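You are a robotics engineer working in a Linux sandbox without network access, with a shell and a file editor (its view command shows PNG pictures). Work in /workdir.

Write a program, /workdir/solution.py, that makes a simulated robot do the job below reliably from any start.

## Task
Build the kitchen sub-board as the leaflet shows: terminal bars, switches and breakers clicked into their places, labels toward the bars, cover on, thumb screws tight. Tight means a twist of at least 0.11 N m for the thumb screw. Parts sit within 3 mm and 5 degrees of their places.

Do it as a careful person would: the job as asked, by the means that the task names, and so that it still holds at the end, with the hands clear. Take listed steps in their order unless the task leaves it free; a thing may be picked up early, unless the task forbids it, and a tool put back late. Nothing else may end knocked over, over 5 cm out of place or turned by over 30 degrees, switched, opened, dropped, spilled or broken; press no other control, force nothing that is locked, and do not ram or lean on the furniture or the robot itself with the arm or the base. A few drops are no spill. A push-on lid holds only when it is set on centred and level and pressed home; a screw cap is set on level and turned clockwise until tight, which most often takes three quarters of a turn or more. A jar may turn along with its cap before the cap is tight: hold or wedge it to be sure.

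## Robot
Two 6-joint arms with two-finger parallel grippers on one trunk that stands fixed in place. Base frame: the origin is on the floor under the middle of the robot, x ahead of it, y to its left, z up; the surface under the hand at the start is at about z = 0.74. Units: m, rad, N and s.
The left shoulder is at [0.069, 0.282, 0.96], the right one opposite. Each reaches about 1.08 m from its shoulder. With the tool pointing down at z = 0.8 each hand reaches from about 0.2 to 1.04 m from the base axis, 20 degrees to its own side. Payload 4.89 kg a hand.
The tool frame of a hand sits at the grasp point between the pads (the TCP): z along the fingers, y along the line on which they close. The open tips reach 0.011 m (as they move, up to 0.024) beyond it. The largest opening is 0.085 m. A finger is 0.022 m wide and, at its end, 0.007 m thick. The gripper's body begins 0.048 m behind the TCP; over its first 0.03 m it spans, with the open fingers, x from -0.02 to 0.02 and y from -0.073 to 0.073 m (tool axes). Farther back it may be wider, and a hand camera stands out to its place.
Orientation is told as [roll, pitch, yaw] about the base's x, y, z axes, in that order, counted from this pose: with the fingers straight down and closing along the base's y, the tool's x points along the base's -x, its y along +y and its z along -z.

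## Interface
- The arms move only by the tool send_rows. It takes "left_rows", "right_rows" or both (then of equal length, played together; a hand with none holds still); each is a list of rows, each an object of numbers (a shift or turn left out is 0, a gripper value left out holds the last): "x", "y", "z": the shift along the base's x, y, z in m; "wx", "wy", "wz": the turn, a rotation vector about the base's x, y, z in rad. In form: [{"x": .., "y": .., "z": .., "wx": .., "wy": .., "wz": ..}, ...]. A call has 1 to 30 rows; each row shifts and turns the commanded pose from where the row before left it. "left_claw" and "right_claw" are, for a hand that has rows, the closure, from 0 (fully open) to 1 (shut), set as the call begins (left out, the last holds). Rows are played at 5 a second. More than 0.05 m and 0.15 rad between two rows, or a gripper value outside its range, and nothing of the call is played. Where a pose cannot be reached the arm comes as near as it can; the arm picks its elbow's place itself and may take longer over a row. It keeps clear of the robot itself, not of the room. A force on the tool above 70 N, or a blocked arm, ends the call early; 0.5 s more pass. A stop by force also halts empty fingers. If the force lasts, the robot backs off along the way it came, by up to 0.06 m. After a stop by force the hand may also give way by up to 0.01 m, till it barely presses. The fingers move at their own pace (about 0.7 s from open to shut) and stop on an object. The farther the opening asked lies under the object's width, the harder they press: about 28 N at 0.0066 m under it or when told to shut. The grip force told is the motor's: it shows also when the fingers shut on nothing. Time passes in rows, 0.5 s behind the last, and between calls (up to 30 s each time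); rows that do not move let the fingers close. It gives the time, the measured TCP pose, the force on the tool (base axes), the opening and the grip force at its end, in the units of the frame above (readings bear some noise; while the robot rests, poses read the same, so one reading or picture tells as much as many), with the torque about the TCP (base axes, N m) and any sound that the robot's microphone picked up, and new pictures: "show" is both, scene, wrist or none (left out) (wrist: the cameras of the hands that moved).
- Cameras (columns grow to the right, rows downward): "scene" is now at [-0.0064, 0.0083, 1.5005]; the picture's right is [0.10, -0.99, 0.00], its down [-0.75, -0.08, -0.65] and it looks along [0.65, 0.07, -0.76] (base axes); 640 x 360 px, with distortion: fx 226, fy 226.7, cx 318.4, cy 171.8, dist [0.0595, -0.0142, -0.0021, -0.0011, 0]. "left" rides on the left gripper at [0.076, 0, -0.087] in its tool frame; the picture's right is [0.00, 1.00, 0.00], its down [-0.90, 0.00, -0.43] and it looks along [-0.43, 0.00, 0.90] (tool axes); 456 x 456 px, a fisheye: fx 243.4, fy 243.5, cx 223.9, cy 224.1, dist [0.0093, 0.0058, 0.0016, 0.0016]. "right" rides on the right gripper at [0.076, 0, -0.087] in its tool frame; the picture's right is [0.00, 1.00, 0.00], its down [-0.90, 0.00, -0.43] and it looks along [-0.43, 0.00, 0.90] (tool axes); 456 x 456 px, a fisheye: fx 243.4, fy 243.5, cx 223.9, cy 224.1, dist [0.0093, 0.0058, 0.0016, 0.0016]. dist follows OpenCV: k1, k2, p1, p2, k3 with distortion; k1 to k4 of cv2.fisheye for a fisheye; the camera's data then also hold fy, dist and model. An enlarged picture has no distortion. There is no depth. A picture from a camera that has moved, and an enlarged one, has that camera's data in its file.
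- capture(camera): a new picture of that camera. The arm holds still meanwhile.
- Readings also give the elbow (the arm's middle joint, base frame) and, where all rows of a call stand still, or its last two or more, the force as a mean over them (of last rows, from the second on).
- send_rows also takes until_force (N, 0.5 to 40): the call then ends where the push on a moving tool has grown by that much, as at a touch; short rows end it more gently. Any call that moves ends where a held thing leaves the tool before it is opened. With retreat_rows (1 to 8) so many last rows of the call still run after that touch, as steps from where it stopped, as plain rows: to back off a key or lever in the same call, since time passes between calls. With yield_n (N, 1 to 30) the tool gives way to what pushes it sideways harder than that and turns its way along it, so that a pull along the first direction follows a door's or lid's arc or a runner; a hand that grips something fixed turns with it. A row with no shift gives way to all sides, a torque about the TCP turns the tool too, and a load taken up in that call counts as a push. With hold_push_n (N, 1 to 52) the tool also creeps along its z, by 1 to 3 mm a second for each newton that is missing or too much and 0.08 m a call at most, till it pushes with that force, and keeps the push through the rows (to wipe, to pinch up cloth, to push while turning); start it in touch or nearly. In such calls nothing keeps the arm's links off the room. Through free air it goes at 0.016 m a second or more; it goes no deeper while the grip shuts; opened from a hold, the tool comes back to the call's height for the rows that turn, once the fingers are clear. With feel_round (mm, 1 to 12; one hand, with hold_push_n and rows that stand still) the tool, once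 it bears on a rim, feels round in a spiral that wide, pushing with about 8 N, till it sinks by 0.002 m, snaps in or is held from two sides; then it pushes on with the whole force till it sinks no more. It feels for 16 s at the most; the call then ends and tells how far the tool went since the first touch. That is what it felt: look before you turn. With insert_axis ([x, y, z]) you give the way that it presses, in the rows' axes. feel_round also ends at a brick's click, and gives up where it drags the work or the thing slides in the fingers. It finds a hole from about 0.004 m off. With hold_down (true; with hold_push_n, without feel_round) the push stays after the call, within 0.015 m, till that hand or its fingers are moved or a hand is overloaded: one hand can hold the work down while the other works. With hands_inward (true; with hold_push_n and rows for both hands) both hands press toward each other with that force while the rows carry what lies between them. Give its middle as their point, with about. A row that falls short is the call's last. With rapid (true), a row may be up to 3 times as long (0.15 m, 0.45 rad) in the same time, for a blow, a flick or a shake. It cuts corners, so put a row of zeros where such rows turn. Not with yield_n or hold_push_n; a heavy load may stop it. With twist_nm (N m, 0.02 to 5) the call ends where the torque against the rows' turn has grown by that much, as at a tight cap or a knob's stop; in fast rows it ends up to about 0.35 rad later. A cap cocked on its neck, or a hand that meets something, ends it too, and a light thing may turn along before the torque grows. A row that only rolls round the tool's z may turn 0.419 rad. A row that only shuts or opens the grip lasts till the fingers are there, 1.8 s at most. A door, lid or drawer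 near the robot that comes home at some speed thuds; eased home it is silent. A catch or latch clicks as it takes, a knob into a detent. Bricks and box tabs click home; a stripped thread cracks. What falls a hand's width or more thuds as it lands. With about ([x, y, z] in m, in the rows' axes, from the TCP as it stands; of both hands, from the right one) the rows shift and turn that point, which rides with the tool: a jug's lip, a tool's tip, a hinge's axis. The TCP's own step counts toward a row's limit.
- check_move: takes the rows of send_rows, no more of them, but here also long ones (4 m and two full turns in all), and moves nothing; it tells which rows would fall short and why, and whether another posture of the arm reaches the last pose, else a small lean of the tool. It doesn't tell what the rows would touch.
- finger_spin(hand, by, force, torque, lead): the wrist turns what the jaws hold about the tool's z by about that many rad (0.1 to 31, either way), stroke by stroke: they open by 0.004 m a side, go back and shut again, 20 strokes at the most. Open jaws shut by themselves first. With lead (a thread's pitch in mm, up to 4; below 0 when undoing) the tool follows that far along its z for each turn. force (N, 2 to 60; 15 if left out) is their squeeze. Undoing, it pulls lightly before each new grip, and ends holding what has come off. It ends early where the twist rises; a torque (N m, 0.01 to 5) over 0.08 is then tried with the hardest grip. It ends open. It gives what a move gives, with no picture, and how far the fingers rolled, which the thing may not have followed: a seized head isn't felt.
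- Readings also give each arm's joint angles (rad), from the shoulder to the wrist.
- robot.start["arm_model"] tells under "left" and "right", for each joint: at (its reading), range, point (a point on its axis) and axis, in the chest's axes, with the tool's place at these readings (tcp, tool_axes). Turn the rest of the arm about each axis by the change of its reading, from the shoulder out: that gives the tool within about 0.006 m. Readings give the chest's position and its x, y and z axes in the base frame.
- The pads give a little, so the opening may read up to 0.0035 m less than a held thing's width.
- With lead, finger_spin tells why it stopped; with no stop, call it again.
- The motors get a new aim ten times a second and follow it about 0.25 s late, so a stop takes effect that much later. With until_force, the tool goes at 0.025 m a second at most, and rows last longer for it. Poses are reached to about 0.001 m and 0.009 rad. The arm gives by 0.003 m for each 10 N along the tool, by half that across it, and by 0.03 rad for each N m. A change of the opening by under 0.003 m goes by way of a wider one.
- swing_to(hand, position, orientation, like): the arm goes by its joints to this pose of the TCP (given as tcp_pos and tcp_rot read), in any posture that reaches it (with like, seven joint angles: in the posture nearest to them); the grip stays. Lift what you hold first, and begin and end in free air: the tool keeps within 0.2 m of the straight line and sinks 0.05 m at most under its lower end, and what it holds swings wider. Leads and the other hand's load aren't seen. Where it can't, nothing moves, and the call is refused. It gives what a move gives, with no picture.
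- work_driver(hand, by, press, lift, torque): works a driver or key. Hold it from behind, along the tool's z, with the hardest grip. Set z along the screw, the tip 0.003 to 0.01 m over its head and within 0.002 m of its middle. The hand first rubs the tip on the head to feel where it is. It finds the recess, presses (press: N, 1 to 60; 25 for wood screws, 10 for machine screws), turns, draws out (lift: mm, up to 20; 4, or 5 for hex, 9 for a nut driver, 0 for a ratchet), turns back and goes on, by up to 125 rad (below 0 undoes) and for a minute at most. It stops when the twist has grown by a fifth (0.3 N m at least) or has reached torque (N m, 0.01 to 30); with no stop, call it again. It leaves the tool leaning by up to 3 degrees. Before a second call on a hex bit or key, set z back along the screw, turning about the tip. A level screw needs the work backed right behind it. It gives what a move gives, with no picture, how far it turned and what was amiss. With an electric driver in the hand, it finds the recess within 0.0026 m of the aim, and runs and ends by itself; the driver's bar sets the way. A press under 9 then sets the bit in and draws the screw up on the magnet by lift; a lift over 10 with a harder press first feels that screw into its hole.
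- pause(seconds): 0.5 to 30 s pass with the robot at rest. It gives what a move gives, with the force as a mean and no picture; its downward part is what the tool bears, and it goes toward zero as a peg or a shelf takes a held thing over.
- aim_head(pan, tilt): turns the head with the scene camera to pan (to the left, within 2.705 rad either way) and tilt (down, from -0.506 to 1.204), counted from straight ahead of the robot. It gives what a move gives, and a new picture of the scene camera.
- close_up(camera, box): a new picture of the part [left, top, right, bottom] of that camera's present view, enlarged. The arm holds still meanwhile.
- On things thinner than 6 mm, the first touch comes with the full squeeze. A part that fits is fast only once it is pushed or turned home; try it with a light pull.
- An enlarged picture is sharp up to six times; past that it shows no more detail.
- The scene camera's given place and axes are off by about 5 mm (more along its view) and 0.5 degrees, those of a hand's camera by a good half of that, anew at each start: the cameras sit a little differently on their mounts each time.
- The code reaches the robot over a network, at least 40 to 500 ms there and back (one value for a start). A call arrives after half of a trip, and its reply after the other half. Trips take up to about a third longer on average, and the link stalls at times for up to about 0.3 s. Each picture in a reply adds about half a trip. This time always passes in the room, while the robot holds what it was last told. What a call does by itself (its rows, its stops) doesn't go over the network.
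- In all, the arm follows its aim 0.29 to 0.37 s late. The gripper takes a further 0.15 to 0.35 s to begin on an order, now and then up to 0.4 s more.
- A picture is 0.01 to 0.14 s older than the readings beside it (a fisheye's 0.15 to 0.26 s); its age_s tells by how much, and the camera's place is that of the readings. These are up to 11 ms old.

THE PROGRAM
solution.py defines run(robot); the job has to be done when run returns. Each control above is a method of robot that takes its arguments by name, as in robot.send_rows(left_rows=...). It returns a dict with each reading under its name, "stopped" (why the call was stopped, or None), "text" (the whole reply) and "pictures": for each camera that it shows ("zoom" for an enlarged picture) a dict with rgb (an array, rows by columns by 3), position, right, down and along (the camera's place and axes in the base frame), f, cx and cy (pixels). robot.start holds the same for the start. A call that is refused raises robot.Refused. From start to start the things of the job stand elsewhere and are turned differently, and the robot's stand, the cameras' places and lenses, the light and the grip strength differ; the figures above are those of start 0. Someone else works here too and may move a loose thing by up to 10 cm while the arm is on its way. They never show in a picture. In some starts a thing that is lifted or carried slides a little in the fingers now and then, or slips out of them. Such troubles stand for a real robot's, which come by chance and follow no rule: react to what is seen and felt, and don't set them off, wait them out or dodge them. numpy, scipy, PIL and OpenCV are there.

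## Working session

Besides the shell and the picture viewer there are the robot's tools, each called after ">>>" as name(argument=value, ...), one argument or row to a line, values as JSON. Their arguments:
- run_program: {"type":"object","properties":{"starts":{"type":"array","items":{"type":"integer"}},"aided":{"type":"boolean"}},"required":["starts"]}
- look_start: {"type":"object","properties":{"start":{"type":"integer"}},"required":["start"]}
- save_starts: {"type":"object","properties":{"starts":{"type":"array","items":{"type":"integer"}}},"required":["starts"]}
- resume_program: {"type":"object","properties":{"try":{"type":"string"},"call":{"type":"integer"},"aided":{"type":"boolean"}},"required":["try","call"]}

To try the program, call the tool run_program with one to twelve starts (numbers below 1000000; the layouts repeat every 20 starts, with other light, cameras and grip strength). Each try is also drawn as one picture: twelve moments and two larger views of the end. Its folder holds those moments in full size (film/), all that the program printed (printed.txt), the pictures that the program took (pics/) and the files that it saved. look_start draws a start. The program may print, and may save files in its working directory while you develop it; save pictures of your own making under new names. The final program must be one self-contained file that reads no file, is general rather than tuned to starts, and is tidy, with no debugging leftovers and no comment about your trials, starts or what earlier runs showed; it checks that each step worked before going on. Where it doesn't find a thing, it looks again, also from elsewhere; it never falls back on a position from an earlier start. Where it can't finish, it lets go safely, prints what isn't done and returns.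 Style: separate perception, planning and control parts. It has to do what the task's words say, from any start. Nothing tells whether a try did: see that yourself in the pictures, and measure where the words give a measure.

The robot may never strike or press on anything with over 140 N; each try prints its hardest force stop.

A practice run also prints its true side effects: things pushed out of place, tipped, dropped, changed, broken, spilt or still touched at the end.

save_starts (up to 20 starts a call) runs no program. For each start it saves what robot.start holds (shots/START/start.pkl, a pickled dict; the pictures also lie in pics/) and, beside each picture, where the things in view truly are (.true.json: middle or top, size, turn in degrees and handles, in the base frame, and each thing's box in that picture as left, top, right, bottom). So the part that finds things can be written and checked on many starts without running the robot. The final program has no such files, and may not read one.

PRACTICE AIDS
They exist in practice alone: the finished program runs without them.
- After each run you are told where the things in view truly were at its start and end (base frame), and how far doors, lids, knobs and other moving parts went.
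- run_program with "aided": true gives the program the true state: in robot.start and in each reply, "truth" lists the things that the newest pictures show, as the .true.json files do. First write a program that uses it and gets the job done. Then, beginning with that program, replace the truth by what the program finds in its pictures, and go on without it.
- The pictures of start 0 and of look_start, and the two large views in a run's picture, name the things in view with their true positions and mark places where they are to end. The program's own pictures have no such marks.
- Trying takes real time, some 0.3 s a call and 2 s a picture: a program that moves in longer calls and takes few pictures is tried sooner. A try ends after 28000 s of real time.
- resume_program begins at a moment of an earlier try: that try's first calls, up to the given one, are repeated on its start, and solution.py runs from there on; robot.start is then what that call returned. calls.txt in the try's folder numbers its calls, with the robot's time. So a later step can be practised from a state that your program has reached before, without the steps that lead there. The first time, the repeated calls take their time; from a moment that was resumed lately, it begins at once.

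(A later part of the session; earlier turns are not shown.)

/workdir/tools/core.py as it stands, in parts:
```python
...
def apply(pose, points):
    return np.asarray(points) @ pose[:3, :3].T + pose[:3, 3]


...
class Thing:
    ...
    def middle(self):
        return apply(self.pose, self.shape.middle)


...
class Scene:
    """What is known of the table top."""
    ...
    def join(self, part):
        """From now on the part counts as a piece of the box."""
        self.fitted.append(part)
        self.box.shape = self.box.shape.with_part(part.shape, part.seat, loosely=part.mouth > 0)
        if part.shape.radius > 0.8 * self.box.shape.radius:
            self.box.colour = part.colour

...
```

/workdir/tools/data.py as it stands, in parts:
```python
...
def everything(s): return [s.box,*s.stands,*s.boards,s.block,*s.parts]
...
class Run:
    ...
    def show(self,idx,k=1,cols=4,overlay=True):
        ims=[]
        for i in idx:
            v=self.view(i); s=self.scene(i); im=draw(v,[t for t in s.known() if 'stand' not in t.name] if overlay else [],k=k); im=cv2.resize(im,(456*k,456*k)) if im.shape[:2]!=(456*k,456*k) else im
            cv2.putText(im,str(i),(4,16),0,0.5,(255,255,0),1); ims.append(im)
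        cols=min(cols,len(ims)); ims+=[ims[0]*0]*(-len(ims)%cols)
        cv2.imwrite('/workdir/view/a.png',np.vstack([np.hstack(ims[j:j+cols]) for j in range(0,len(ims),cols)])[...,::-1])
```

>>> run_program(
  starts=[400,401,402,404,405,407,408,410,411,412,414,418],
  aided=true,
)

```text
start 400: the program ran to its end; ended at 413 s after 99 calls; force stops 0; side effects: none; picture: runs/019_start400/film.png
truly, at the start (base frame, m): sub-board back box middle [0.681, 0.075, 0.775], turned 96.0 degrees; sub-board cover middle [0.54, 0.423, 0.775], turned 5.0 degrees; red main switch middle [0.721, -0.328, 0.787], turned 98.0 degrees; grey trip switch middle [0.887, -0.251, 0.76], turned 98.0 degrees; purple hob breaker middle [0.591, -0.219, 0.787], turned -92.0 degrees; orange oven breaker middle [0.734, -0.163, 0.787], turned -92.0 degrees; teal socket breaker middle [0.589, -0.281, 0.787], turned -92.0 degrees; yellow light breaker middle [0.731, -0.225, 0.787], turned -92.0 degrees; blue terminal bar middle [0.863, 0.373, 0.752], turned 20.0 degrees; green terminal bar middle [0.825, 0.558, 0.752], turned 63.0 degrees; thumb screw middle [0.804, 0.474, 0.763], turned -64.0 degrees; thumb screw middle [0.795, 0.437, 0.763], turned -86.0 degrees; sub-board parts board middle [0.661, -0.222, 0.744], turned -92.0 degrees; sub-board parts board middle [0.675, 0.375, 0.753], turned -90.0 degrees; sub-board leaflet middle [0.964, 0.067, 0.873], turned -93.0 degrees
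truly, at the end (base frame, m): sub-board back box middle [0.681, 0.075, 0.775], turned 96.0 degrees; sub-board cover middle [0.54, 0.423, 0.775], turned 5.0 degrees; red main switch middle [0.721, -0.328, 0.787], turned 98.0 degrees; grey trip switch middle [0.887, -0.251, 0.76], turned 98.0 degrees; purple hob breaker middle [0.591, -0.219, 0.787], turned -92.0 degrees; orange oven breaker middle [0.734, -0.163, 0.787], turned -92.0 degrees; teal socket breaker middle [0.589, -0.281, 0.787], turned -92.0 degrees; yellow light breaker middle [0.731, -0.225, 0.787], turned -92.0 degrees; blue terminal bar middle [0.863, 0.373, 0.752], turned 20.0 degrees; green terminal bar middle [0.825, 0.558, 0.752], turned 63.0 degrees; thumb screw middle [0.804, 0.474, 0.763], turned -64.0 degrees; thumb screw middle [0.795, 0.437, 0.763], turned -86.0 degrees; blue hinge carton middle [0.58, -0.78, 0.749], turned 86.0 degrees
truly, parts that move: brown spares box tuck flap turns from 90 (shut) to 0 (open) degrees: -0 at the start, -0 to -0 on the way, -0 at the end; brown spares box left lid wing turns from 90 (shut) to 0 (open) degrees: 0 at the start, 0 to 0 on the way, 0 at the end; brown spares box lid turns from 90 (shut) to 0 (open) degrees: -0 at the start, -0 to -0 on the way, -0 at the end; brown spares box left back ear turns from 90 (shut) to 0 (open) degrees: 0 at the start, 0 to 0 on the way, 0 at the end; brown spares box left inner wall turns from 90 (shut) to 0 (open) degrees: 0 at the start, 0 to 0 on the way, 0 at the end
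fitting the blue terminal bar: there is no free way
fitting the blue terminal bar: there is no free way
fitting the blue terminal bar: there is no free way
fitting the blue terminal bar: there is no free way
Given up: fitting the blue terminal bar
Not done: fitting the blue terminal bar; fitting the green terminal bar; fitting the main switch; fitting the trip switch; fitting the hob breaker; fitting the oven breaker; fitting the socket breaker; fitting the light breaker; fitting the cover; fitting the first thumb screw; fitting the second thumb screw; tightening the first thumb screw; tightening the second thumb screw

start 401: the program ran to its end; ended at 1389 s after 528 calls; force stops 0; side effects: none; picture: runs/019_start401/film.png
truly, at the start (base frame, m): sub-board back box middle [0.609, 0.065, 0.775], turned 26.0 degrees; sub-board cover middle [0.547, 0.36, 0.776], turned 97.0 degrees; red main switch middle [0.686, -0.41, 0.778], turned 122.0 degrees; grey trip switch middle [0.77, -0.419, 0.758], turned -101.0 degrees; purple hob breaker middle [0.605, -0.235, 0.787], turned -90.0 degrees; orange oven breaker middle [0.745, -0.173, 0.787], turned -90.0 degrees; teal socket breaker middle [0.605, -0.297, 0.787], turned -90.0 degrees; yellow light breaker middle [0.745, -0.235, 0.787], turned -90.0 degrees; blue terminal bar middle [0.932, 0.499, 0.752], turned -31.0 degrees; green terminal bar middle [0.681, 0.548, 0.752], turned 125.0 degrees; thumb screw middle [0.874, 0.421, 0.754], turned -20.0 degrees; thumb screw middle [0.735, 0.324, 0.763], turned 46.0 degrees; sub-board parts board middle [0.675, 0.375, 0.753], turned -90.0 degrees; sub-board parts board middle [0.675, -0.235, 0.744], turned -90.0 degrees
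truly, at the end (base frame, m): sub-board back box middle [0.609, 0.066, 0.775], turned 26.0 degrees; sub-board cover middle [0.609, 0.066, 0.802], turned 26.0 degrees; red main switch middle [0.567, 0.03, 0.802], turned 26.0 degrees; grey trip switch middle [0.599, 0.045, 0.802], turned 26.0 degrees; purple hob breaker middle [0.624, 0.058, 0.802], turned 26.0 degrees; orange oven breaker middle [0.64, 0.066, 0.802], turned 26.0 degrees; teal socket breaker middle [0.656, 0.073, 0.802], turned 26.0 degrees; yellow light breaker middle [0.672, 0.081, 0.802], turned 26.0 degrees; blue terminal bar middle [0.547, 0.097, 0.777], turned 26.0 degrees; green terminal bar middle [0.622, 0.134, 0.777], turned -154.0 degrees; thumb screw middle [0.701, 0.096, 0.814], turned -63.0 degrees; thumb screw middle [0.529, 0.011, 0.814], turned 24.0 degrees; blue hinge carton middle [0.58, -0.78, 0.749], turned 86.0 degrees
truly, parts that move: brown spares box tuck flap turns from 90 (shut) to 0 (open) degrees: -0 at the start, -0 to -0 on the way, -0 at the end; brown spares box left lid wing turns from 90 (shut) to 0 (open) degrees: 0 at the start, 0 to 0 on the way, 0 at the end; brown spares box lid turns from 90 (shut) to 0 (open) degrees: -0 at the start, -0 to -0 on the way, -0 at the end; brown spares box left back ear turns from 90 (shut) to 0 (open) degrees: 0 at the start, 0 to 0 on the way, 0 at the end
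fitting the cover: it slipped in the fingers
The sub-board is built.

start 402: the program ran to its end; ended at 585 s after 185 calls; force stops 0; side effects: none; picture: runs/019_start402/film.png
truly, at the start (base frame, m): sub-board back box middle [0.528, 0.126, 0.775], turned -164.0 degrees; sub-board cover middle [0.567, 0.425, 0.776], turned -90.0 degrees; red main switch middle [0.602, -0.35, 0.783], turned 133.0 degrees; grey trip switch middle [0.396, -0.226, 0.758], turned 22.0 degrees; purple hob breaker middle [0.539, -0.199, 0.787], turned -90.0 degrees; orange oven breaker middle [0.68, -0.138, 0.787], turned -90.0 degrees; teal socket breaker middle [0.539, -0.261, 0.787], turned -90.0 degrees; yellow light breaker middle [0.679, -0.2, 0.787], turned -90.0 degrees; blue terminal bar middle [0.852, 0.375, 0.752], turned -84.0 degrees; green terminal bar middle [0.387, 0.304, 0.752], turned -110.0 degrees; thumb screw middle [0.74, 0.358, 0.763], turned 41.0 degrees; thumb screw middle [0.682, 0.391, 0.763], turned -13.0 degrees; sub-board parts board middle [0.609, -0.199, 0.744], turned -90.0 degrees; sub-board parts board middle [0.625, 0.425, 0.753], turned -90.0 degrees
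truly, at the end (base frame, m): sub-board back box middle [0.528, 0.126, 0.775], turned -164.0 degrees; sub-board cover middle [0.567, 0.425, 0.776], turned -90.0 degrees; red main switch middle [0.576, 0.155, 0.802], turned -164.0 degrees; grey trip switch middle [0.396, -0.226, 0.758], turned 22.0 degrees; purple hob breaker middle [0.539, -0.199, 0.787], turned -90.0 degrees; orange oven breaker middle [0.68, -0.138, 0.787], turned -90.0 degrees; teal socket breaker middle [0.539, -0.261, 0.787], turned -90.0 degrees; yellow light breaker middle [0.679, -0.2, 0.787], turned -90.0 degrees; blue terminal bar middle [0.583, 0.085, 0.777], turned 16.0 degrees; green terminal bar middle [0.503, 0.062, 0.777], turned -164.0 degrees; thumb screw middle [0.74, 0.358, 0.763], turned 41.0 degrees; thumb screw middle [0.682, 0.391, 0.763], turned -13.0 degrees; blue hinge carton middle [0.53, -0.73, 0.749], turned 86.0 degrees; brown spares box left inner wall middle [0.651, -0.755, 0.741], turned to 0.0 degrees (shut 90.0, open 0.0)
truly, parts that move: brown spares box left inner wall turns from 90 (shut) to 0 (open) degrees: 0 at the start, 0 to 0 on the way, 0 at the end; brown spares box tuck flap turns from 90 (shut) to 0 (open) degrees: -0 at the start, -0 to -0 on the way, -0 at the end; brown spares box lid turns from 90 (shut) to 0 (open) degrees: -0 at the start, -0 to -0 on the way, -0 at the end; brown spares box left lid wing turns from 90 (shut) to 0 (open) degrees: 0 at the start, 0 to 0 on the way, 0 at the end; brown spares box left back ear turns from 90 (shut) to 0 (open) degrees: 0 at the start, 0 to 0 on the way, 0 at the end
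fitting the trip switch: the arm fell short
fitting the trip switch: the arm fell short
fitting the trip switch: the arm fell short
fitting the trip switch: the arm fell short
Given up: fitting the trip switch
Not done: fitting the trip switch; fitting the hob breaker; fitting the oven breaker; fitting the socket breaker; fitting the light breaker; fitting the cover; fitting the first thumb screw; fitting the second thumb screw; tightening the first thumb screw; tightening the second thumb screw

start 404: the program ran to its end; ended at 2015 s after 767 calls; force stops 0; side effects: none; picture: runs/019_start404/film.png
truly, at the start (base frame, m): sub-board back box middle [0.552, 0.06, 0.775], turned 12.0 degrees; sub-board cover middle [0.493, 0.388, 0.776], turned -112.0 degrees; red main switch middle [0.818, -0.167, 0.778], turned -24.0 degrees; grey trip switch middle [0.514, -0.176, 0.787], turned 137.0 degrees; purple hob breaker middle [0.547, -0.249, 0.787], turned -89.0 degrees; orange oven breaker middle [0.686, -0.185, 0.787], turned -89.0 degrees; teal socket breaker middle [0.548, -0.311, 0.787], turned -89.0 degrees; yellow light breaker middle [0.687, -0.247, 0.787], turned -89.0 degrees; blue terminal bar middle [0.84, 0.384, 0.752], turned 25.0 degrees; green terminal bar middle [0.748, 0.348, 0.761], turned -168.0 degrees; thumb screw middle [0.717, 0.197, 0.749], turned -2.0 degrees; thumb screw middle [0.808, 0.497, 0.754], turned 6.0 degrees; sub-board parts board middle [0.625, 0.375, 0.753], turned -90.0 degrees; sub-board parts board middle [0.617, -0.248, 0.744], turned -89.0 degrees; sub-board leaflet middle [0.906, 0.12, 0.873], turned -93.0 degrees
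truly, at the end (base frame, m): sub-board back box middle [0.552, 0.061, 0.775], turned 12.0 degrees; sub-board cover middle [0.552, 0.061, 0.802], turned 12.0 degrees; red main switch middle [0.502, 0.036, 0.802], turned 12.0 degrees; grey trip switch middle [0.537, 0.043, 0.802], turned 12.0 degrees; purple hob breaker middle [0.564, 0.049, 0.802], turned 12.0 degrees; orange oven breaker middle [0.581, 0.053, 0.802], turned 12.0 degrees; teal socket breaker middle [0.599, 0.056, 0.802], turned 12.0 degrees; yellow light breaker middle [0.616, 0.06, 0.802], turned 12.0 degrees; blue terminal bar middle [0.499, 0.106, 0.777], turned 12.0 degrees; green terminal bar middle [0.581, 0.123, 0.777], turned -168.0 degrees; thumb screw middle [0.54, 0.238, 0.749], turned -90.0 degrees; thumb screw middle [0.461, 0.027, 0.819], turned -34.0 degrees; blue hinge carton middle [0.53, -0.78, 0.749], turned 86.0 degrees
truly, parts that move: brown spares box tuck flap turns from 90 (shut) to 0 (open) degrees: -0 at the start, -0 to -0 on the way, -0 at the end; brown spares box lid turns from 90 (shut) to 0 (open) degrees: -0 at the start, -0 to -0 on the way, -0 at the end; brown spares box left lid wing turns from 90 (shut) to 0 (open) degrees: 0 at the start, 0 to 0 on the way, 0 at the end; brown spares box left inner wall turns from 90 (shut) to 0 (open) degrees: 0 at the start, 0 to 0 on the way, 0 at the end
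fitting the blue terminal bar: there is no way to grasp it
fitting the second thumb screw: setting it down does not bring it nearer to its seat
fitting the second thumb screw: setting it down does not bring it nearer to its seat
fitting the second thumb screw: setting it down does not bring it nearer to its seat
fitting the second thumb screw: a finger met something on the way down
Given up: fitting the second thumb screw
Not done: fitting the second thumb screw; tightening the first thumb screw; tightening the second thumb screw

start 405: the program ran to its end; ended at 1159 s after 460 calls; force stops 0; side effects: none; picture: runs/019_start405/film.png
truly, at the start (base frame, m): sub-board back box middle [0.497, -0.001, 0.775], turned 107.0 degrees; sub-board cover middle [0.588, 0.403, 0.776], turned -109.0 degrees; red main switch middle [0.752, -0.46, 0.784], turned 9.0 degrees; grey trip switch middle [0.633, -0.423, 0.787], turned -107.0 degrees; purple hob breaker middle [0.594, -0.307, 0.787], turned -92.0 degrees; orange oven breaker middle [0.736, -0.249, 0.787], turned -92.0 degrees; teal socket breaker middle [0.592, -0.369, 0.787], turned -92.0 degrees; yellow light breaker middle [0.734, -0.311, 0.787], turned -92.0 degrees; blue terminal bar middle [0.752, -0.057, 0.752], turned 172.0 degrees; green terminal bar middle [0.827, 0.416, 0.758], turned -55.0 degrees; thumb screw middle [0.613, 0.181, 0.754], turned 143.0 degrees; thumb screw middle [0.859, 0.335, 0.754], turned 57.0 degrees; sub-board parts board middle [0.664, -0.309, 0.744], turned -92.0 degrees
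truly, at the end (base frame, m): sub-board back box middle [0.497, -0.002, 0.775], turned 107.0 degrees; sub-board cover middle [0.496, -0.001, 0.802], turned 107.0 degrees; red main switch middle [0.526, -0.049, 0.802], turned 108.0 degrees; grey trip switch middle [0.515, -0.015, 0.802], turned 107.0 degrees; purple hob breaker middle [0.508, 0.01, 0.802], turned 107.0 degrees; orange oven breaker middle [0.502, 0.028, 0.802], turned 107.0 degrees; teal socket breaker middle [0.497, 0.045, 0.802], turned 107.0 degrees; yellow light breaker middle [0.492, 0.061, 0.802], turned 107.0 degrees; blue terminal bar middle [0.457, -0.058, 0.777], turned -73.0 degrees; green terminal bar middle [0.432, 0.022, 0.777], turned -73.0 degrees; thumb screw middle [0.481, 0.094, 0.814], turned 80.0 degrees; thumb screw middle [0.539, -0.089, 0.814], turned -16.0 degrees; blue hinge carton middle [0.58, -0.83, 0.749], turned 86.0 degrees
truly, parts that move: brown spares box tuck flap turns from 90 (shut) to 0 (open) degrees: -0 at the start, -0 to -0 on the way, -0 at the end; brown spares box left lid wing turns from 90 (shut) to 0 (open) degrees: 0 at the start, 0 to 0 on the way, 0 at the end; brown spares box lid turns from 90 (shut) to 0 (open) degrees: -0 at the start, -0 to -0 on the way, -0 at the end; brown spares box left back ear turns from 90 (shut) to 0 (open) degrees: 0 at the start, 0 to 0 on the way, 0 at the end
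The sub-board is built.

start 407: the program ran to its end; ended at 886 s after 382 calls; force stops 0; side effects: none; picture: runs/019_start407/film.png
truly, at the start (base frame, m): sub-board back box middle [0.549, -0.035, 0.775], turned 85.0 degrees; sub-board cover middle [0.496, 0.351, 0.776], turned -58.0 degrees; red main switch middle [0.833, -0.275, 0.758], turned 28.0 degrees; grey trip switch middle [0.463, -0.248, 0.784], turned 144.0 degrees; purple hob breaker middle [0.555, -0.335, 0.787], turned -90.0 degrees; orange oven breaker middle [0.695, -0.273, 0.787], turned -90.0 degrees; teal socket breaker middle [0.555, -0.397, 0.787], turned -90.0 degrees; yellow light breaker middle [0.695, -0.335, 0.787], turned -90.0 degrees; blue terminal bar middle [0.656, 0.234, 0.761], turned -101.0 degrees; green terminal bar middle [0.716, 0.096, 0.752], turned 79.0 degrees; thumb screw middle [0.635, 0.18, 0.763], turned 93.0 degrees; thumb screw middle [0.769, 0.364, 0.754], turned 47.0 degrees; sub-board parts board middle [0.599, 0.311, 0.753], turned -101.0 degrees; sub-board parts board middle [0.625, -0.335, 0.744], turned -90.0 degrees; brown spares box left lid wing middle [0.739, -0.709, 0.741], turned to 0.0 degrees (shut 90.0, open 0.0); sub-board leaflet middle [0.923, -0.006, 0.873], turned -86.0 degrees
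truly, at the end (base frame, m): sub-board back box middle [0.549, -0.035, 0.775], turned 85.0 degrees; sub-board cover middle [0.496, 0.351, 0.776], turned -58.0 degrees; red main switch middle [0.699, -0.136, 0.758], turned 0.0 degrees; grey trip switch middle [0.463, -0.248, 0.784], turned 144.0 degrees; purple hob breaker middle [0.555, -0.335, 0.787], turned -90.0 degrees; orange oven breaker middle [0.695, -0.273, 0.787], turned -90.0 degrees; teal socket breaker middle [0.555, -0.397, 0.787], turned -90.0 degrees; yellow light breaker middle [0.695, -0.335, 0.787], turned -90.0 degrees; blue terminal bar middle [0.49, -0.072, 0.777], turned 85.0 degrees; green terminal bar middle [0.498, 0.012, 0.777], turned 85.0 degrees; thumb screw middle [0.635, 0.18, 0.763], turned 93.0 degrees; thumb screw middle [0.769, 0.364, 0.754], turned 47.0 degrees; blue hinge carton middle [0.53, -0.88, 0.749], turned 86.0 degrees
truly, parts that move: brown spares box left lid wing turns from 90 (shut) to 0 (open) degrees: 0 at the start, 0 to 0 on the way, 0 at the end; brown spares box tuck flap turns from 90 (shut) to 0 (open) degrees: -0 at the start, -0 to -0 on the way, -0 at the end; brown spares box lid turns from 90 (shut) to 0 (open) degrees: -0 at the start, -0 to -0 on the way, -0 at the end
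fitting the main switch: setting it down does not bring it nearer to its seat
fitting the main switch: setting it down does not bring it nearer to its seat
fitting the main switch: setting it down does not bring it nearer to its seat
fitting the main switch: setting it down does not bring it nearer to its seat
Given up: fitting the main switch
Not done: fitting the main switch; fitting the trip switch; fitting the hob breaker; fitting the oven breaker; fitting the socket breaker; fitting the light breaker; fitting the cover; fitting the first thumb screw; fitting the second thumb screw; tightening the first thumb screw; tightening the second thumb screw

start 408: the program ran to its end; ended at 1190 s after 485 calls; force stops 0; side effects: none; picture: runs/019_start408/film.png
truly, at the start (base frame, m): sub-board back box middle [0.585, 0.093, 0.775], turned -90.0 degrees; sub-board cover middle [0.505, 0.453, 0.776], turned 18.0 degrees; red main switch middle [0.451, -0.116, 0.784], turned 17.0 degrees; grey trip switch middle [0.73, -0.392, 0.758], turned 123.0 degrees; purple hob breaker middle [0.539, -0.193, 0.787], turned -93.0 degrees; orange oven breaker middle [0.682, -0.138, 0.787], turned -93.0 degrees; teal socket breaker middle [0.536, -0.254, 0.787], turned -93.0 degrees; yellow light breaker middle [0.679, -0.2, 0.787], turned -93.0 degrees; blue terminal bar middle [0.901, 0.374, 0.752], turned 121.0 degrees; green terminal bar middle [0.876, 0.562, 0.752], turned -179.0 degrees; thumb screw middle [0.525, 0.282, 0.754], turned -14.0 degrees; thumb screw middle [0.693, 0.604, 0.754], turned -44.0 degrees; sub-board parts board middle [0.609, -0.196, 0.744], turned -93.0 degrees; sub-board parts board middle [0.625, 0.425, 0.753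], turned -90.0 degrees; brown spares box tuck flap middle [0.86, -0.468, 0.741], turned to -0.0 degrees (shut 90.0, open 0.0); brown spares box left lid wing middle [0.739, -0.559, 0.741], turned to 0.0 degrees (shut 90.0, open 0.0)
truly, at the end (base frame, m): sub-board back box middle [0.583, 0.091, 0.775], turned -90.0 degrees; sub-board cover middle [0.584, 0.091, 0.802], turned -90.0 degrees; red main switch middle [0.569, 0.145, 0.802], turned -90.0 degrees; grey trip switch middle [0.569, 0.109, 0.802], turned -90.0 degrees; purple hob breaker middle [0.569, 0.083, 0.802], turned -90.0 degrees; orange oven breaker middle [0.57, 0.065, 0.802], turned -90.0 degrees; teal socket breaker middle [0.57, 0.047, 0.802], turned -90.0 degrees; yellow light breaker middle [0.57, 0.028, 0.802], turned -90.0 degrees; blue terminal bar middle [0.638, 0.134, 0.777], turned 90.0 degrees; thumb screw middle [0.569, 0.187, 0.814], turned 180.0 degrees; thumb screw middle [0.57, -0.005, 0.814], turned -145.0 degrees; blue hinge carton middle [0.53, -0.73, 0.749], turned 86.0 degrees; brown spares box left inner wall middle [0.651, -0.755, 0.741], turned to 0.0 degrees (shut 90.0, open 0.0)
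truly, parts that move: brown spares box tuck flap turns from 90 (shut) to 0 (open) degrees: -0 at the start, -0 to -0 on the way, -0 at the end; brown spares box left lid wing turns from 90 (shut) to 0 (open) degrees: 0 at the start, 0 to 0 on the way, 0 at the end; brown spares box left inner wall turns from 90 (shut) to 0 (open) degrees: 0 at the start, 0 to 0 on the way, 0 at the end; brown spares box lid turns from 90 (shut) to 0 (open) degrees: -0 at the start, -0 to -0 on the way, -0 at the end; brown spares box left back ear turns from 90 (shut) to 0 (open) degrees: 0 at the start, 0 to 0 on the way, 0 at the end
The sub-board is built.

start 410: the program ran to its end; ended at 1179 s after 477 calls; force stops 0; side effects: none; picture: runs/019_start410/film.png
truly, at the start (base frame, m): sub-board back box middle [0.628, -0.065, 0.775], turned 10.0 degrees; sub-board cover middle [0.583, 0.288, 0.776], turned -121.0 degrees; red main switch middle [0.809, -0.426, 0.787], turned 88.0 degrees; grey trip switch middle [0.717, -0.518, 0.778], turned -19.0 degrees; purple hob breaker middle [0.647, -0.335, 0.787], turned -91.0 degrees; orange oven breaker middle [0.788, -0.276, 0.787], turned -91.0 degrees; teal socket breaker middle [0.646, -0.397, 0.787], turned -91.0 degrees; yellow light breaker middle [0.787, -0.338, 0.787], turned -91.0 degrees; blue terminal bar middle [0.826, -0.086, 0.752], turned 80.0 degrees; green terminal bar middle [0.858, 0.091, 0.752], turned -102.0 degrees; thumb screw middle [0.772, 0.294, 0.763], turned -154.0 degrees; thumb screw middle [0.846, 0.438, 0.754], turned 31.0 degrees; sub-board parts board middle [0.717, -0.336, 0.744], turned -91.0 degrees; sub-board parts board middle [0.725, 0.275, 0.753],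 turned -90.0 degrees
truly, at the end (base frame, m): sub-board back box middle [0.629, -0.064, 0.775], turned 10.0 degrees; sub-board cover middle [0.629, -0.063, 0.802], turned 10.0 degrees; red main switch middle [0.578, -0.087, 0.802], turned 10.0 degrees; grey trip switch middle [0.614, -0.081, 0.802], turned 10.0 degrees; purple hob breaker middle [0.64, -0.076, 0.802], turned 10.0 degrees; orange oven breaker middle [0.658, -0.073, 0.802], turned 10.0 degrees; teal socket breaker middle [0.676, -0.07, 0.802], turned 10.0 degrees; yellow light breaker middle [0.693, -0.067, 0.802], turned 10.0 degrees; blue terminal bar middle [0.578, -0.017, 0.777], turned 10.0 degrees; green terminal bar middle [0.661, -0.003, 0.777], turned 9.0 degrees; thumb screw middle [0.536, -0.094, 0.814], turned 162.0 degrees; thumb screw middle [0.725, -0.062, 0.814], turned 0.0 degrees
truly, parts that move: brown spares box tuck flap turns from 90 (shut) to 0 (open) degrees: -0 at the start, -0 to -0 on the way, -0 at the end; brown spares box left lid wing turns from 90 (shut) to 0 (open) degrees: 0 at the start, 0 to 0 on the way, 0 at the end; brown spares box lid turns from 90 (shut) to 0 (open) degrees: -0 at the start, -0 to -0 on the way, -0 at the end; brown spares box left back ear turns from 90 (shut) to 0 (open) degrees: 0 at the start, 0 to 0 on the way, 0 at the end
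The sub-board is built.

start 411: the program ran to its end; ended at 1423 s after 553 calls; force stops 0; side effects: none; picture: runs/019_start411/film.png
truly, at the start (base frame, m): sub-board back box middle [0.58, -0.03, 0.775], turned -90.0 degrees; sub-board cover middle [0.567, 0.275, 0.776], turned -90.0 degrees; red main switch middle [0.722, -0.421, 0.787], turned -109.0 degrees; grey trip switch middle [0.553, -0.22, 0.787], turned 104.0 degrees; purple hob breaker middle [0.555, -0.335, 0.787], turned -90.0 degrees; orange oven breaker middle [0.695, -0.273, 0.787], turned -90.0 degrees; teal socket breaker middle [0.555, -0.397, 0.787], turned -90.0 degrees; yellow light breaker middle [0.695, -0.335, 0.787], turned -90.0 degrees; blue terminal bar middle [0.917, 0.213, 0.752], turned -63.0 degrees; green terminal bar middle [0.846, 0.226, 0.752], turned -148.0 degrees; thumb screw middle [0.718, 0.419, 0.754], turned -127.0 degrees; thumb screw middle [0.662, 0.124, 0.754], turned 1.0 degrees; sub-board parts board middle [0.625, -0.335, 0.744], turned -90.0 degrees; sub-board parts board middle [0.625, 0.275, 0.753], turned -90.0 degrees; sub-board leaflet middle [0.91, -0.055, 0.873], turned -95.0 degrees; brown spares box tuck flap middle [0.86, -0.618, 0.741], turned to -0.0 degrees (shut 90.0, open 0.0)
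truly, at the end (base frame, m): sub-board back box middle [0.579, -0.031, 0.775], turned -90.0 degrees; sub-board cover middle [0.58, -0.031, 0.802], turned -90.0 degrees; red main switch middle [0.565, 0.023, 0.802], turned -90.0 degrees; grey trip switch middle [0.565, -0.012, 0.802], turned -90.0 degrees; purple hob breaker middle [0.565, -0.04, 0.802], turned -90.0 degrees; orange oven breaker middle [0.565, -0.057, 0.802], turned -90.0 degrees; teal socket breaker middle [0.565, -0.075, 0.802], turned -90.0 degrees; yellow light breaker middle [0.565, -0.093, 0.802], turned -90.0 degrees; blue terminal bar middle [0.634, 0.011, 0.777], turned -90.0 degrees; green terminal bar middle [0.634, -0.073, 0.777], turned -90.0 degrees; thumb screw middle [0.565, -0.127, 0.814], turned 103.0 degrees; thumb screw middle [0.565, 0.065, 0.814], turned 18.0 degrees; blue hinge carton middle [0.53, -0.88, 0.749], turned 86.0 degrees
truly, parts that move: brown spares box tuck flap turns from 90 (shut) to 0 (open) degrees: -0 at the start, -0 to -0 on the way, -0 at the end; brown spares box lid turns from 90 (shut) to 0 (open) degrees: -0 at the start, -0 to -0 on the way, -0 at the end; brown spares box left lid wing turns from 90 (shut) to 0 (open) degrees: 0 at the start, 0 to 0 on the way, 0 at the end
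fitting the main switch: it slipped in the fingers
fitting the trip switch: it slipped in the fingers
The sub-board is built.

start 412: the program ran to its end; ended at 877 s after 236 calls; force stops 0; side effects: none; picture: runs/019_start412/film.png
truly, at the start (base frame, m): sub-board back box middle [0.533, 0.172, 0.775], turned 66.0 degrees; sub-board cover middle [0.598, 0.505, 0.776], turned 179.0 degrees; red main switch middle [0.687, -0.293, 0.784], turned -8.0 degrees; grey trip switch middle [0.929, -0.175, 0.76], turned -180.0 degrees; purple hob breaker middle [0.639, -0.152, 0.787], turned -86.0 degrees; orange oven breaker middle [0.774, -0.08, 0.787], turned -86.0 degrees; teal socket breaker middle [0.644, -0.214, 0.787], turned -86.0 degrees; yellow light breaker middle [0.779, -0.142, 0.787], turned -86.0 degrees; blue terminal bar middle [0.761, 0.136, 0.752], turned 84.0 degrees; green terminal bar middle [0.866, 0.191, 0.752], turned -57.0 degrees; thumb screw middle [0.805, 0.472, 0.763], turned -2.0 degrees; thumb screw middle [0.798, 0.649, 0.754], turned -34.0 degrees; sub-board parts board middle [0.709, -0.147, 0.744], turned -86.0 degrees; sub-board parts board middle [0.725, 0.475, 0.753], turned -90.0 degrees
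truly, at the end (base frame, m): sub-board back box middle [0.533, 0.172, 0.775], turned 67.0 degrees; sub-board cover middle [0.598, 0.505, 0.776], turned 179.0 degrees; red main switch middle [0.524, 0.117, 0.802], turned 66.0 degrees; grey trip switch middle [0.929, -0.175, 0.76], turned -180.0 degrees; purple hob breaker middle [0.639, -0.152, 0.787], turned -86.0 degrees; orange oven breaker middle [0.774, -0.08, 0.787], turned -86.0 degrees; teal socket breaker middle [0.644, -0.214, 0.787], turned -86.0 degrees; yellow light breaker middle [0.779, -0.142, 0.787], turned -86.0 degrees; blue terminal bar middle [0.466, 0.155, 0.777], turned 67.0 degrees; green terminal bar middle [0.499, 0.232, 0.777], turned 67.0 degrees; thumb screw middle [0.805, 0.472, 0.763], turned -2.0 degrees; thumb screw middle [0.798, 0.649, 0.754], turned -34.0 degrees; blue hinge carton middle [0.63, -0.68, 0.749], turned 86.0 degrees
truly, parts that move: brown spares box left lid wing turns from 90 (shut) to 0 (open) degrees: 0 at the start, 0 to 0 on the way, 0 at the end; brown spares box left back ear turns from 90 (shut) to 0 (open) degrees: 0 at the start, 0 to 0 on the way, 0 at the end; brown spares box tuck flap turns from 90 (shut) to 0 (open) degrees: -0 at the start, -0 to -0 on the way, -0 at the end; brown spares box lid turns from 90 (shut) to 0 (open) degrees: -0 at the start, -0 to -0 on the way, -0 at the end; brown spares box left inner wall turns from 90 (shut) to 0 (open) degrees: 0 at the start, 0 to 0 on the way, 0 at the end; brown spares box left wall top turns from 90 (shut) to 0 (open) degrees: 0 at the start, 0 to 0 on the way, 0 at the end
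fitting the trip switch: there is no way to grasp it
fitting the trip switch: there is no way to grasp it
fitting the trip switch: there is no way to grasp it
fitting the trip switch: there is no way to grasp it
Given up: fitting the trip switch
Not done: fitting the trip switch; fitting the hob breaker; fitting the oven breaker; fitting the socket breaker; fitting the light breaker; fitting the cover; fitting the first thumb screw; fitting the second thumb screw; tightening the first thumb screw; tightening the second thumb screw

start 414: the program ran to its end; ended at 1256 s after 468 calls; force stops 0; side effects: none; picture: runs/019_start414/film.png
truly, at the start (base frame, m): sub-board back box middle [0.647, 0.126, 0.775], turned -88.0 degrees; sub-board cover middle [0.487, 0.453, 0.775], turned -77.0 degrees; red main switch middle [0.728, -0.373, 0.778], turned -46.0 degrees; grey trip switch middle [0.514, 0.102, 0.778], turned 2.0 degrees; purple hob breaker middle [0.539, -0.206, 0.787], turned -90.0 degrees; orange oven breaker middle [0.679, -0.143, 0.787], turned -90.0 degrees; teal socket breaker middle [0.54, -0.268, 0.787], turned -90.0 degrees; yellow light breaker middle [0.679, -0.205, 0.787], turned -90.0 degrees; blue terminal bar middle [0.8, 0.537, 0.752], turned -122.0 degrees; green terminal bar middle [0.728, 0.596, 0.752], turned -92.0 degrees; thumb screw middle [0.725, 0.352, 0.763], turned 34.0 degrees; thumb screw middle [0.634, 0.427, 0.763], turned 162.0 degrees; sub-board parts board middle [0.609, -0.206, 0.744], turned -90.0 degrees; sub-board parts board middle [0.615, 0.416, 0.753], turned -89.0 degrees; sub-board leaflet middle [0.904, 0.052, 0.873], turned -89.0 degrees
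truly, at the end (base frame, m): sub-board back box middle [0.648, 0.126, 0.775], turned -88.0 degrees; sub-board cover middle [0.649, 0.128, 0.802], turned -88.0 degrees; red main switch middle [0.632, 0.18, 0.802], turned -88.0 degrees; grey trip switch middle [0.634, 0.144, 0.802], turned -88.0 degrees; purple hob breaker middle [0.634, 0.118, 0.802], turned -88.0 degrees; orange oven breaker middle [0.635, 0.1, 0.802], turned -88.0 degrees; teal socket breaker middle [0.636, 0.082, 0.802], turned -88.0 degrees; yellow light breaker middle [0.636, 0.064, 0.802], turned -88.0 degrees; green terminal bar middle [0.705, 0.086, 0.777], turned 92.0 degrees; thumb screw middle [0.637, 0.03, 0.814], turned -30.0 degrees; thumb screw middle [0.631, 0.222, 0.814], turned 64.0 degrees; blue hinge carton middle [0.53, -0.73, 0.749], turned 86.0 degrees; brown spares box left inner wall middle [0.651, -0.755, 0.741], turned to 0.0 degrees (shut 90.0, open 0.0)
truly, parts that move: brown spares box left inner wall turns from 90 (shut) to 0 (open) degrees: 0 at the start, 0 to 0 on the way, 0 at the end; brown spares box tuck flap turns from 90 (shut) to 0 (open) degrees: -0 at the start, -0 to -0 on the way, -0 at the end; brown spares box lid turns from 90 (shut) to 0 (open) degrees: -0 at the start, -0 to -0 on the way, -0 at the end; brown spares box left lid wing turns from 90 (shut) to 0 (open) degrees: 0 at the start, 0 to 0 on the way, 0 at the end; brown spares box left back ear turns from 90 (shut) to 0 (open) degrees: 0 at the start, 0 to 0 on the way, 0 at the end
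The sub-board is built.

start 418: the program ran to its end; ended at 1206 s after 472 calls; force stops 0; side effects: none; picture: runs/019_start418/film.png
truly, at the start (base frame, m): sub-board back box middle [0.515, -0.031, 0.775], turned -56.0 degrees; sub-board cover middle [0.567, 0.275, 0.776], turned -90.0 degrees; red main switch middle [0.74, -0.439, 0.787], turned 106.0 degrees; grey trip switch middle [0.415, -0.508, 0.778], turned 3.0 degrees; purple hob breaker middle [0.547, -0.34, 0.787], turned -89.0 degrees; orange oven breaker middle [0.686, -0.276, 0.787], turned -89.0 degrees; teal socket breaker middle [0.548, -0.402, 0.787], turned -89.0 degrees; yellow light breaker middle [0.687, -0.338, 0.787], turned -89.0 degrees; blue terminal bar middle [0.728, 0.097, 0.752], turned 131.0 degrees; green terminal bar middle [0.782, 0.354, 0.76], turned -159.0 degrees; thumb screw middle [0.821, 0.274, 0.754], turned 70.0 degrees; thumb screw middle [0.641, 0.425, 0.754], turned 115.0 degrees; sub-board parts board middle [0.617, -0.339, 0.744], turned -89.0 degrees; sub-board parts board middle [0.625, 0.275, 0.753], turned -90.0 degrees; brown spares box tuck flap middle [0.86, -0.618, 0.741], turned to -0.0 degrees (shut 90.0, open 0.0); spares box leaflet middle [1.05, -0.462, 0.873], turned 0.0 degrees
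truly, at the end (base frame, m): sub-board back box middle [0.517, -0.03, 0.775], turned -56.0 degrees; sub-board cover middle [0.518, -0.03, 0.802], turned -56.0 degrees; red main switch middle [0.475, 0.007, 0.802], turned -56.0 degrees; grey trip switch middle [0.495, -0.022, 0.802], turned -56.0 degrees; purple hob breaker middle [0.51, -0.045, 0.802], turned -56.0 degrees; orange oven breaker middle [0.52, -0.059, 0.802], turned -56.0 degrees; teal socket breaker middle [0.531, -0.074, 0.802], turned -56.0 degrees; yellow light breaker middle [0.541, -0.089, 0.802], turned -56.0 degrees; blue terminal bar middle [0.539, 0.036, 0.777], turned 124.0 degrees; green terminal bar middle [0.586, -0.033, 0.777], turned 125.0 degrees; thumb screw middle [0.451, 0.042, 0.814], turned 26.0 degrees; thumb screw middle [0.559, -0.117, 0.815], turned 162.0 degrees; blue hinge carton middle [0.53, -0.88, 0.749], turned 86.0 degrees
truly, parts that move: brown spares box tuck flap turns from 90 (shut) to 0 (open) degrees: -0 at the start, -0 to -0 on the way, -0 at the end; brown spares box lid turns from 90 (shut) to 0 (open) degrees: -0 at the start, -0 to -0 on the way, -0 at the end; brown spares box left lid wing turns from 90 (shut) to 0 (open) degrees: 0 at the start, 0 to 0 on the way, 0 at the end; brown spares box left back ear turns from 90 (shut) to 0 (open) degrees: 0 at the start, 0 to 0 on the way, 0 at the end
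The sub-board is built.
```

```bash
cd /workdir; tail -qn1 runs/019_start4*/log.txt; echo; awk '/== fitting the blue/{f=1} f' runs/019_start400/log.txt | cut -c1-170 | head -14; echo; awk '/== fitting the trip/{f=1} f' runs/019_start402/log.txt | cut -c1-170 | head -10; echo; grep "plan\|!!\|SET_\|held" runs/019_start407/log.txt | cut -c1-170 | sed -n 7,24p; echo;  awk '/== fitting the second thumb/{f=1} f' runs/019_start404/log.txt | grep "plan\|!!\|SET_\|held"| cut -c1-170 | head -12; grep "plan\|!!" runs/019_start404/log.txt | head -3
```

```text
 99   413 cpu 491 wall 2300
528  1389 cpu 393 wall 2732
185   585 cpu 279 wall 1775
767  2015 cpu 820 wall 3440
460  1159 cpu 319 wall 2381
382   886 cpu 328 wall 2138
485  1190 cpu 373 wall 2588
477  1179 cpu 342 wall 2507
553  1423 cpu 414 wall 2772
236   876 cpu 717 wall 2720
468  1256 cpu 375 wall 2585
472  1206 cpu 331 wall 2517

 56   249 == fitting the blue terminal bar
 56   249   FIND
 73   314   spot blue term e0.00 c0.00 s0.0 None 1s
 93   360   spot blue term e0.00 c0.00 s0.0 None 3s
 93   360   spot blue term e0.66 c0.61 s1.0 [863.2 372.6 754.6] y20.8 t0.7 | true d[0.2 -0.4 2.6] y20 t0 46s
 93   360   spot blue term e0.00 c0.00 s0.0 None 47s
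 93   360   spot blue term e0.24 c0.28 s1.0 [644.3 59.4 780.5] y13.7 t11.0 | true d[-218.7 -313.6 28.5] y20 t0 47s
 93   360   spot blue term e0.00 c0.00 s0.0 None 32s
 98   401 !! route there is no free way
 98   401   RECOVER
 98   401 !! route there is no free way
 98   401   RECOVER
 98   401 !! route there is no free way
 98   401   RECOVER

120   355 == fitting the trip switch
120   355   plan left DOWN at [540 -133 748] w45/59 tcp [11 0 70] z [-0.71 0.00 -0.71] lean 0.77/0.79 roll -1.6/0.1 4s
122   374 !! grasp the arm fell short
122   374   RECOVER
125   387     l 2 {'left_claw': 0.0} [581.0 220.6 1090.9] F [1 -1 0] Tz -0.02 w85.1 g0  
135   410     r 2 {'right_claw': 0.0} [579.9 -120.0 1087.9] F [-0 -0 1] Tz 0.01 w85.3 g0  
142   422   see back box v**** e0.64 c0.67 s1.0 [528.1 126.4 776.6] y-163.8 t0.1 | true d[0.1 0.4 1.6] y-164 t0
142   422   see trip swit v** e0.84 c0.71 s1.0 [396.2 -225.2 757.1] y-2.0 t89.2 | true d[0.2 0.8 -0.9] y22 t90
142   422   see hob break v**** e0.83 c0.80 s1.0 [539.2 -198.4 785.7] y-90.3 t0.4 | true d[0.2 0.6 -1.3] y-90 t0
142   422   see oven brea v***** e0.80 c0.60 s1.0 [679.6 -137.3 785.9] y-90.8 t0.7 | true d[-0.4 0.7 -1.1] y-90 t0

 98   310   plan right DOWN at [662 -136 757] w45/59 tcp [-12 0 59] z [1.00 0.00 -0.00] lean 0.01/0.00 roll 0.5/-0.2 4s
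108   340   SET_DOWN
110   342   held True [0.3 0.4 0.0] [-1 0 9]
114   353   plan right DOWN at [662 -136 757] w45/59 tcp [-12 0 59] z [1.00 0.00 -0.00] lean 0.01/0.00 roll -0.2/-0.2 1s
123   368   SET_DOWN
125   370   held True [-0.3 0.1 0.2] [-2 -4 6]
129   378   plan right DOWN at [662 -136 757] w45/59 tcp [-12 0 59] z [1.00 0.00 -0.00] lean 0.00/0.00 roll -0.2/-0.2 1s
138   394   SET_DOWN
140   396   held True [-0.1 -0.1 0.1] [-1 -4 2]
144   405   plan right DOWN at [662 -136 757] w45/59 tcp [-12 0 59] z [1.00 0.00 -0.00] lean 0.00/0.00 roll -0.2/-0.2 1s
154   421 !! fit setting it down does not bring it nearer to its seat
175   470   plan right DOWN at [662 -136 757] w45/59 tcp [-12 0 59] z [1.00 0.00 -0.00] lean 0.00/0.00 roll -0.2/-0.2 1s
184   498   SET_DOWN
186   500   held True [-0.4 -0.2 0.1] [-1 -6 2]
190   509   plan right DOWN at [662 -136 757] w45/59 tcp [-12 0 59] z [1.00 0.00 -0.00] lean 0.00/0.00 roll -0.2/-0.2 1s
199   524   SET_DOWN
201   526   held True [-0.2 -0.0 0.2] [3 -4 3]
205   534   plan right DOWN at [662 -136 757] w45/59 tcp [-12 0 59] z [1.00 0.00 -0.00] lean 0.00/0.00 roll -0.2/-0.2 1s

372   979   plan left DOWN at [553 234 749] w18/32 tcp [20 0 18] z [-1.00 -0.00 -0.00] lean 0.00/0.00 roll -1.5/-0.9 13s
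381  1011   SET_DOWN
383  1013   held True [-0.0 0.6 -1.3] [-0 2 4]
394  1039   plan left DOWN at [553 234 749] w18/32 tcp [20 0 21] z [-1.00 -0.00 -0.00] lean 0.00/0.00 roll -0.9/-0.9 14s
403  1072   SET_DOWN
405  1074   held True [-0.0 0.8 -1.6] [1 7 2]
416  1098   plan left DOWN at [526 242 749] w18/32 tcp [20 -0 21] z [-1.00 0.00 -0.00] lean 0.00/0.00 roll -0.9/0.1 15s
428  1139   plan left DOWN at [528 229 749] w18/32 tcp [20 0 18] z [-1.00 -0.00 -0.00] lean 0.00/0.00 roll -0.5/-0.4 14s
437  1174   SET_DOWN
439  1176   held True [-0.0 0.8 -1.2] [2 6 5]
450  1201   plan left DOWN at [528 229 749] w18/32 tcp [20 0 18] z [-1.00 -0.00 -0.00] lean 0.00/0.00 roll -0.4/-0.4 12s
460  1231 !! fit setting it down does not bring it nearer to its seat
 55   236 !! plan_transfer there is no way to grasp it
 72   303   plan left seat w60/74 tcp [0 6 31] z [0.00 0.00 -1.00] lean 0.03/0.00 roll -1.3/-1.0 11s
 94   375   plan left seat w14/28 tcp [0 0 32] z [0.00 0.00 -1.00] lean 0.02/0.00 roll 0.1/0.5 5s
```

```bash
cd /workdir/tools && export OMP_NUM_THREADS=1 OPENBLAS_NUM_THREADS=1 && cat >> data.py <<'E'
def state_scene(R,what):
    st=next(v[1] for n,v in R.L['states'].items() if what in v[0]); s=Scene(); s.table_z=st['table_z']
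    for t in everything(s): t.pose=st['poses'][t.name]
    for p in s.parts:
        if p.name in st['fitted']: s.join(p)
    return s
def part(s,n): return next(t for t in everything(s) if n in t.name)
def top_map(scenes,extra=(),k=0.55):
    ims=[]
    for j,s in enumerate(scenes):
        im=np.full((int(1000*k),int(1700*k),3),255,np.uint8)
        px=lambda P:np.int32(np.c_[(0.9-P[:,1])*1000*k,(1.25-P[:,0])*1000*k])
        for t in [*s.boards,s.block,*s.stands,s.box,*s.loose]:
            if t.pose is None: continue
            for sp in t.shape.spans:
                P=apply(t.pose,np.array(list(itertools.product(*sp)))); cv2.polylines(im,[cv2.convexHull(px(P))],True,(200,0,0) if isinstance(t,Part) else (120,120,120),1)
            cv2.putText(im,t.name[:6],tuple(map(int,px(t.middle[None])[0])),0,0.35,(0,0,200),1)
        for S in (extra[j] if extra else ()):
            for p,h in zip(S.poses,S.half):
                P=apply(p,np.array(list(itertools.product(*zip(-h,h))))); cv2.polylines(im,[cv2.convexHull(px(P))],True,(0,160,0),1)
        ims.append(im)
    ims+=[ims[0]*0+255]*(len(ims)%2 if len(ims)>1 else 0)
    cv2.imwrite('/workdir/view/a.png',np.vstack([np.hstack(ims[i:i+2]) for i in range(0,len(ims),2)]))
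E
cat > t5.py <<'E'
from data import *
top_map([state_scene(Run(t),'end') for t in ('400','402','407','412')])
E
python t5.py; head -30 ../runs/019_start400/log.txt | cut -c1-150 | grep -v "see back"
```

```text
 23    43   spot back box e0.67 c0.67 s1.0 [682.8 74.2 777.9] y96.3 t0.7 | true d[1.8 -0.8 2.9] y96 t0 7s
 23    43   spot back box e0.36 c0.36 s0.8 [1047.1 46.4 775.4] y-86.9 t0.0 | true d[366.1 -28.6 0.4] y96 t0 7s
 23    43   spot back box e0.35 c0.35 s1.0 [948.2 -314.9 775.2] y-79.5 t0.1 | true d[267.2 -389.9 0.2] y96 t0 6s
 23    43   spot back box e0.14 c0.14 s1.0 [529.3 528.8 778.1] y75.6 t0.1 | true d[-151.7 453.8 3.1] y96 t0 7s
 23    43   spot leaflet s e0.45 c0.45 s1.0 [1025.6 333.1 869.5] y-16.9 t0.7 12s
 23    43   spot leaflet s e0.40 c0.40 s1.0 [945.5 -45.8 872.5] y108.1 t0.3 12s
 23    43   spot leaflet s e0.00 c0.00 s0.0 None 6s
 23    43   spot other sta e0.42 c0.42 s1.0 [936.4 -49.1 868.2] y97.4 t0.1 11s
 23    43   spot other sta e0.41 c0.41 s0.8 [628.1 444.4 873.7] y7.4 t0.5 8s
 23    43   spot other sta e0.00 c0.00 s0.0 None 4s
 23    43 == calibrating the left camera
 36   106   cal True 6 [-0.8 -2.7 4.3 3.7 1.2 -2.3] [681.7 74.2 776.5] y96.4 t0.0 | true d[0.7 -0.8 1.5] y96 t0
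 36   106 == calibrating the right camera
 46   147   cal True 4 [-2.0 3.4 -0.1 5.5 3.7 -1.2] [681.6 74.9 775.5] y96.3 t0.0 | true d[0.6 -0.1 0.5] y96 t0
 46   147   spot blue term e0.00 c0.00 s0.0 None 2s
 46   147   spot green ter e0.56 c0.61 s1.0 [826.0 557.6 753.1] y62.2 t1.7 | true d[1.0 -0.4 1.1] y63 t0 4s
 50   175   spot green ter e0.88 c0.61 s1.0 [824.0 557.6 757.1] y61.9 t1.7 | true d[-1.0 -0.4 5.1] y63 t0 2s
 50   175   see green ter v***** e0.63 c0.63 s1.0 [826.0 557.7 753.4] y62.4 t1.0 | true d[1.0 -0.3 1.4] y63 t0
 50   175   spot main swit e0.88 c0.67 s1.0 [721.9 -328.4 787.2] y97.6 t0.1 | true d[0.9 -0.4 0.2] y98 t0 8s
 50   175   spot hob break e0.87 c0.69 s1.0 [592.3 -219.1 787.2] y-92.2 t0.4 | true d[1.3 -0.1 0.2] y-92 t0 7s
```

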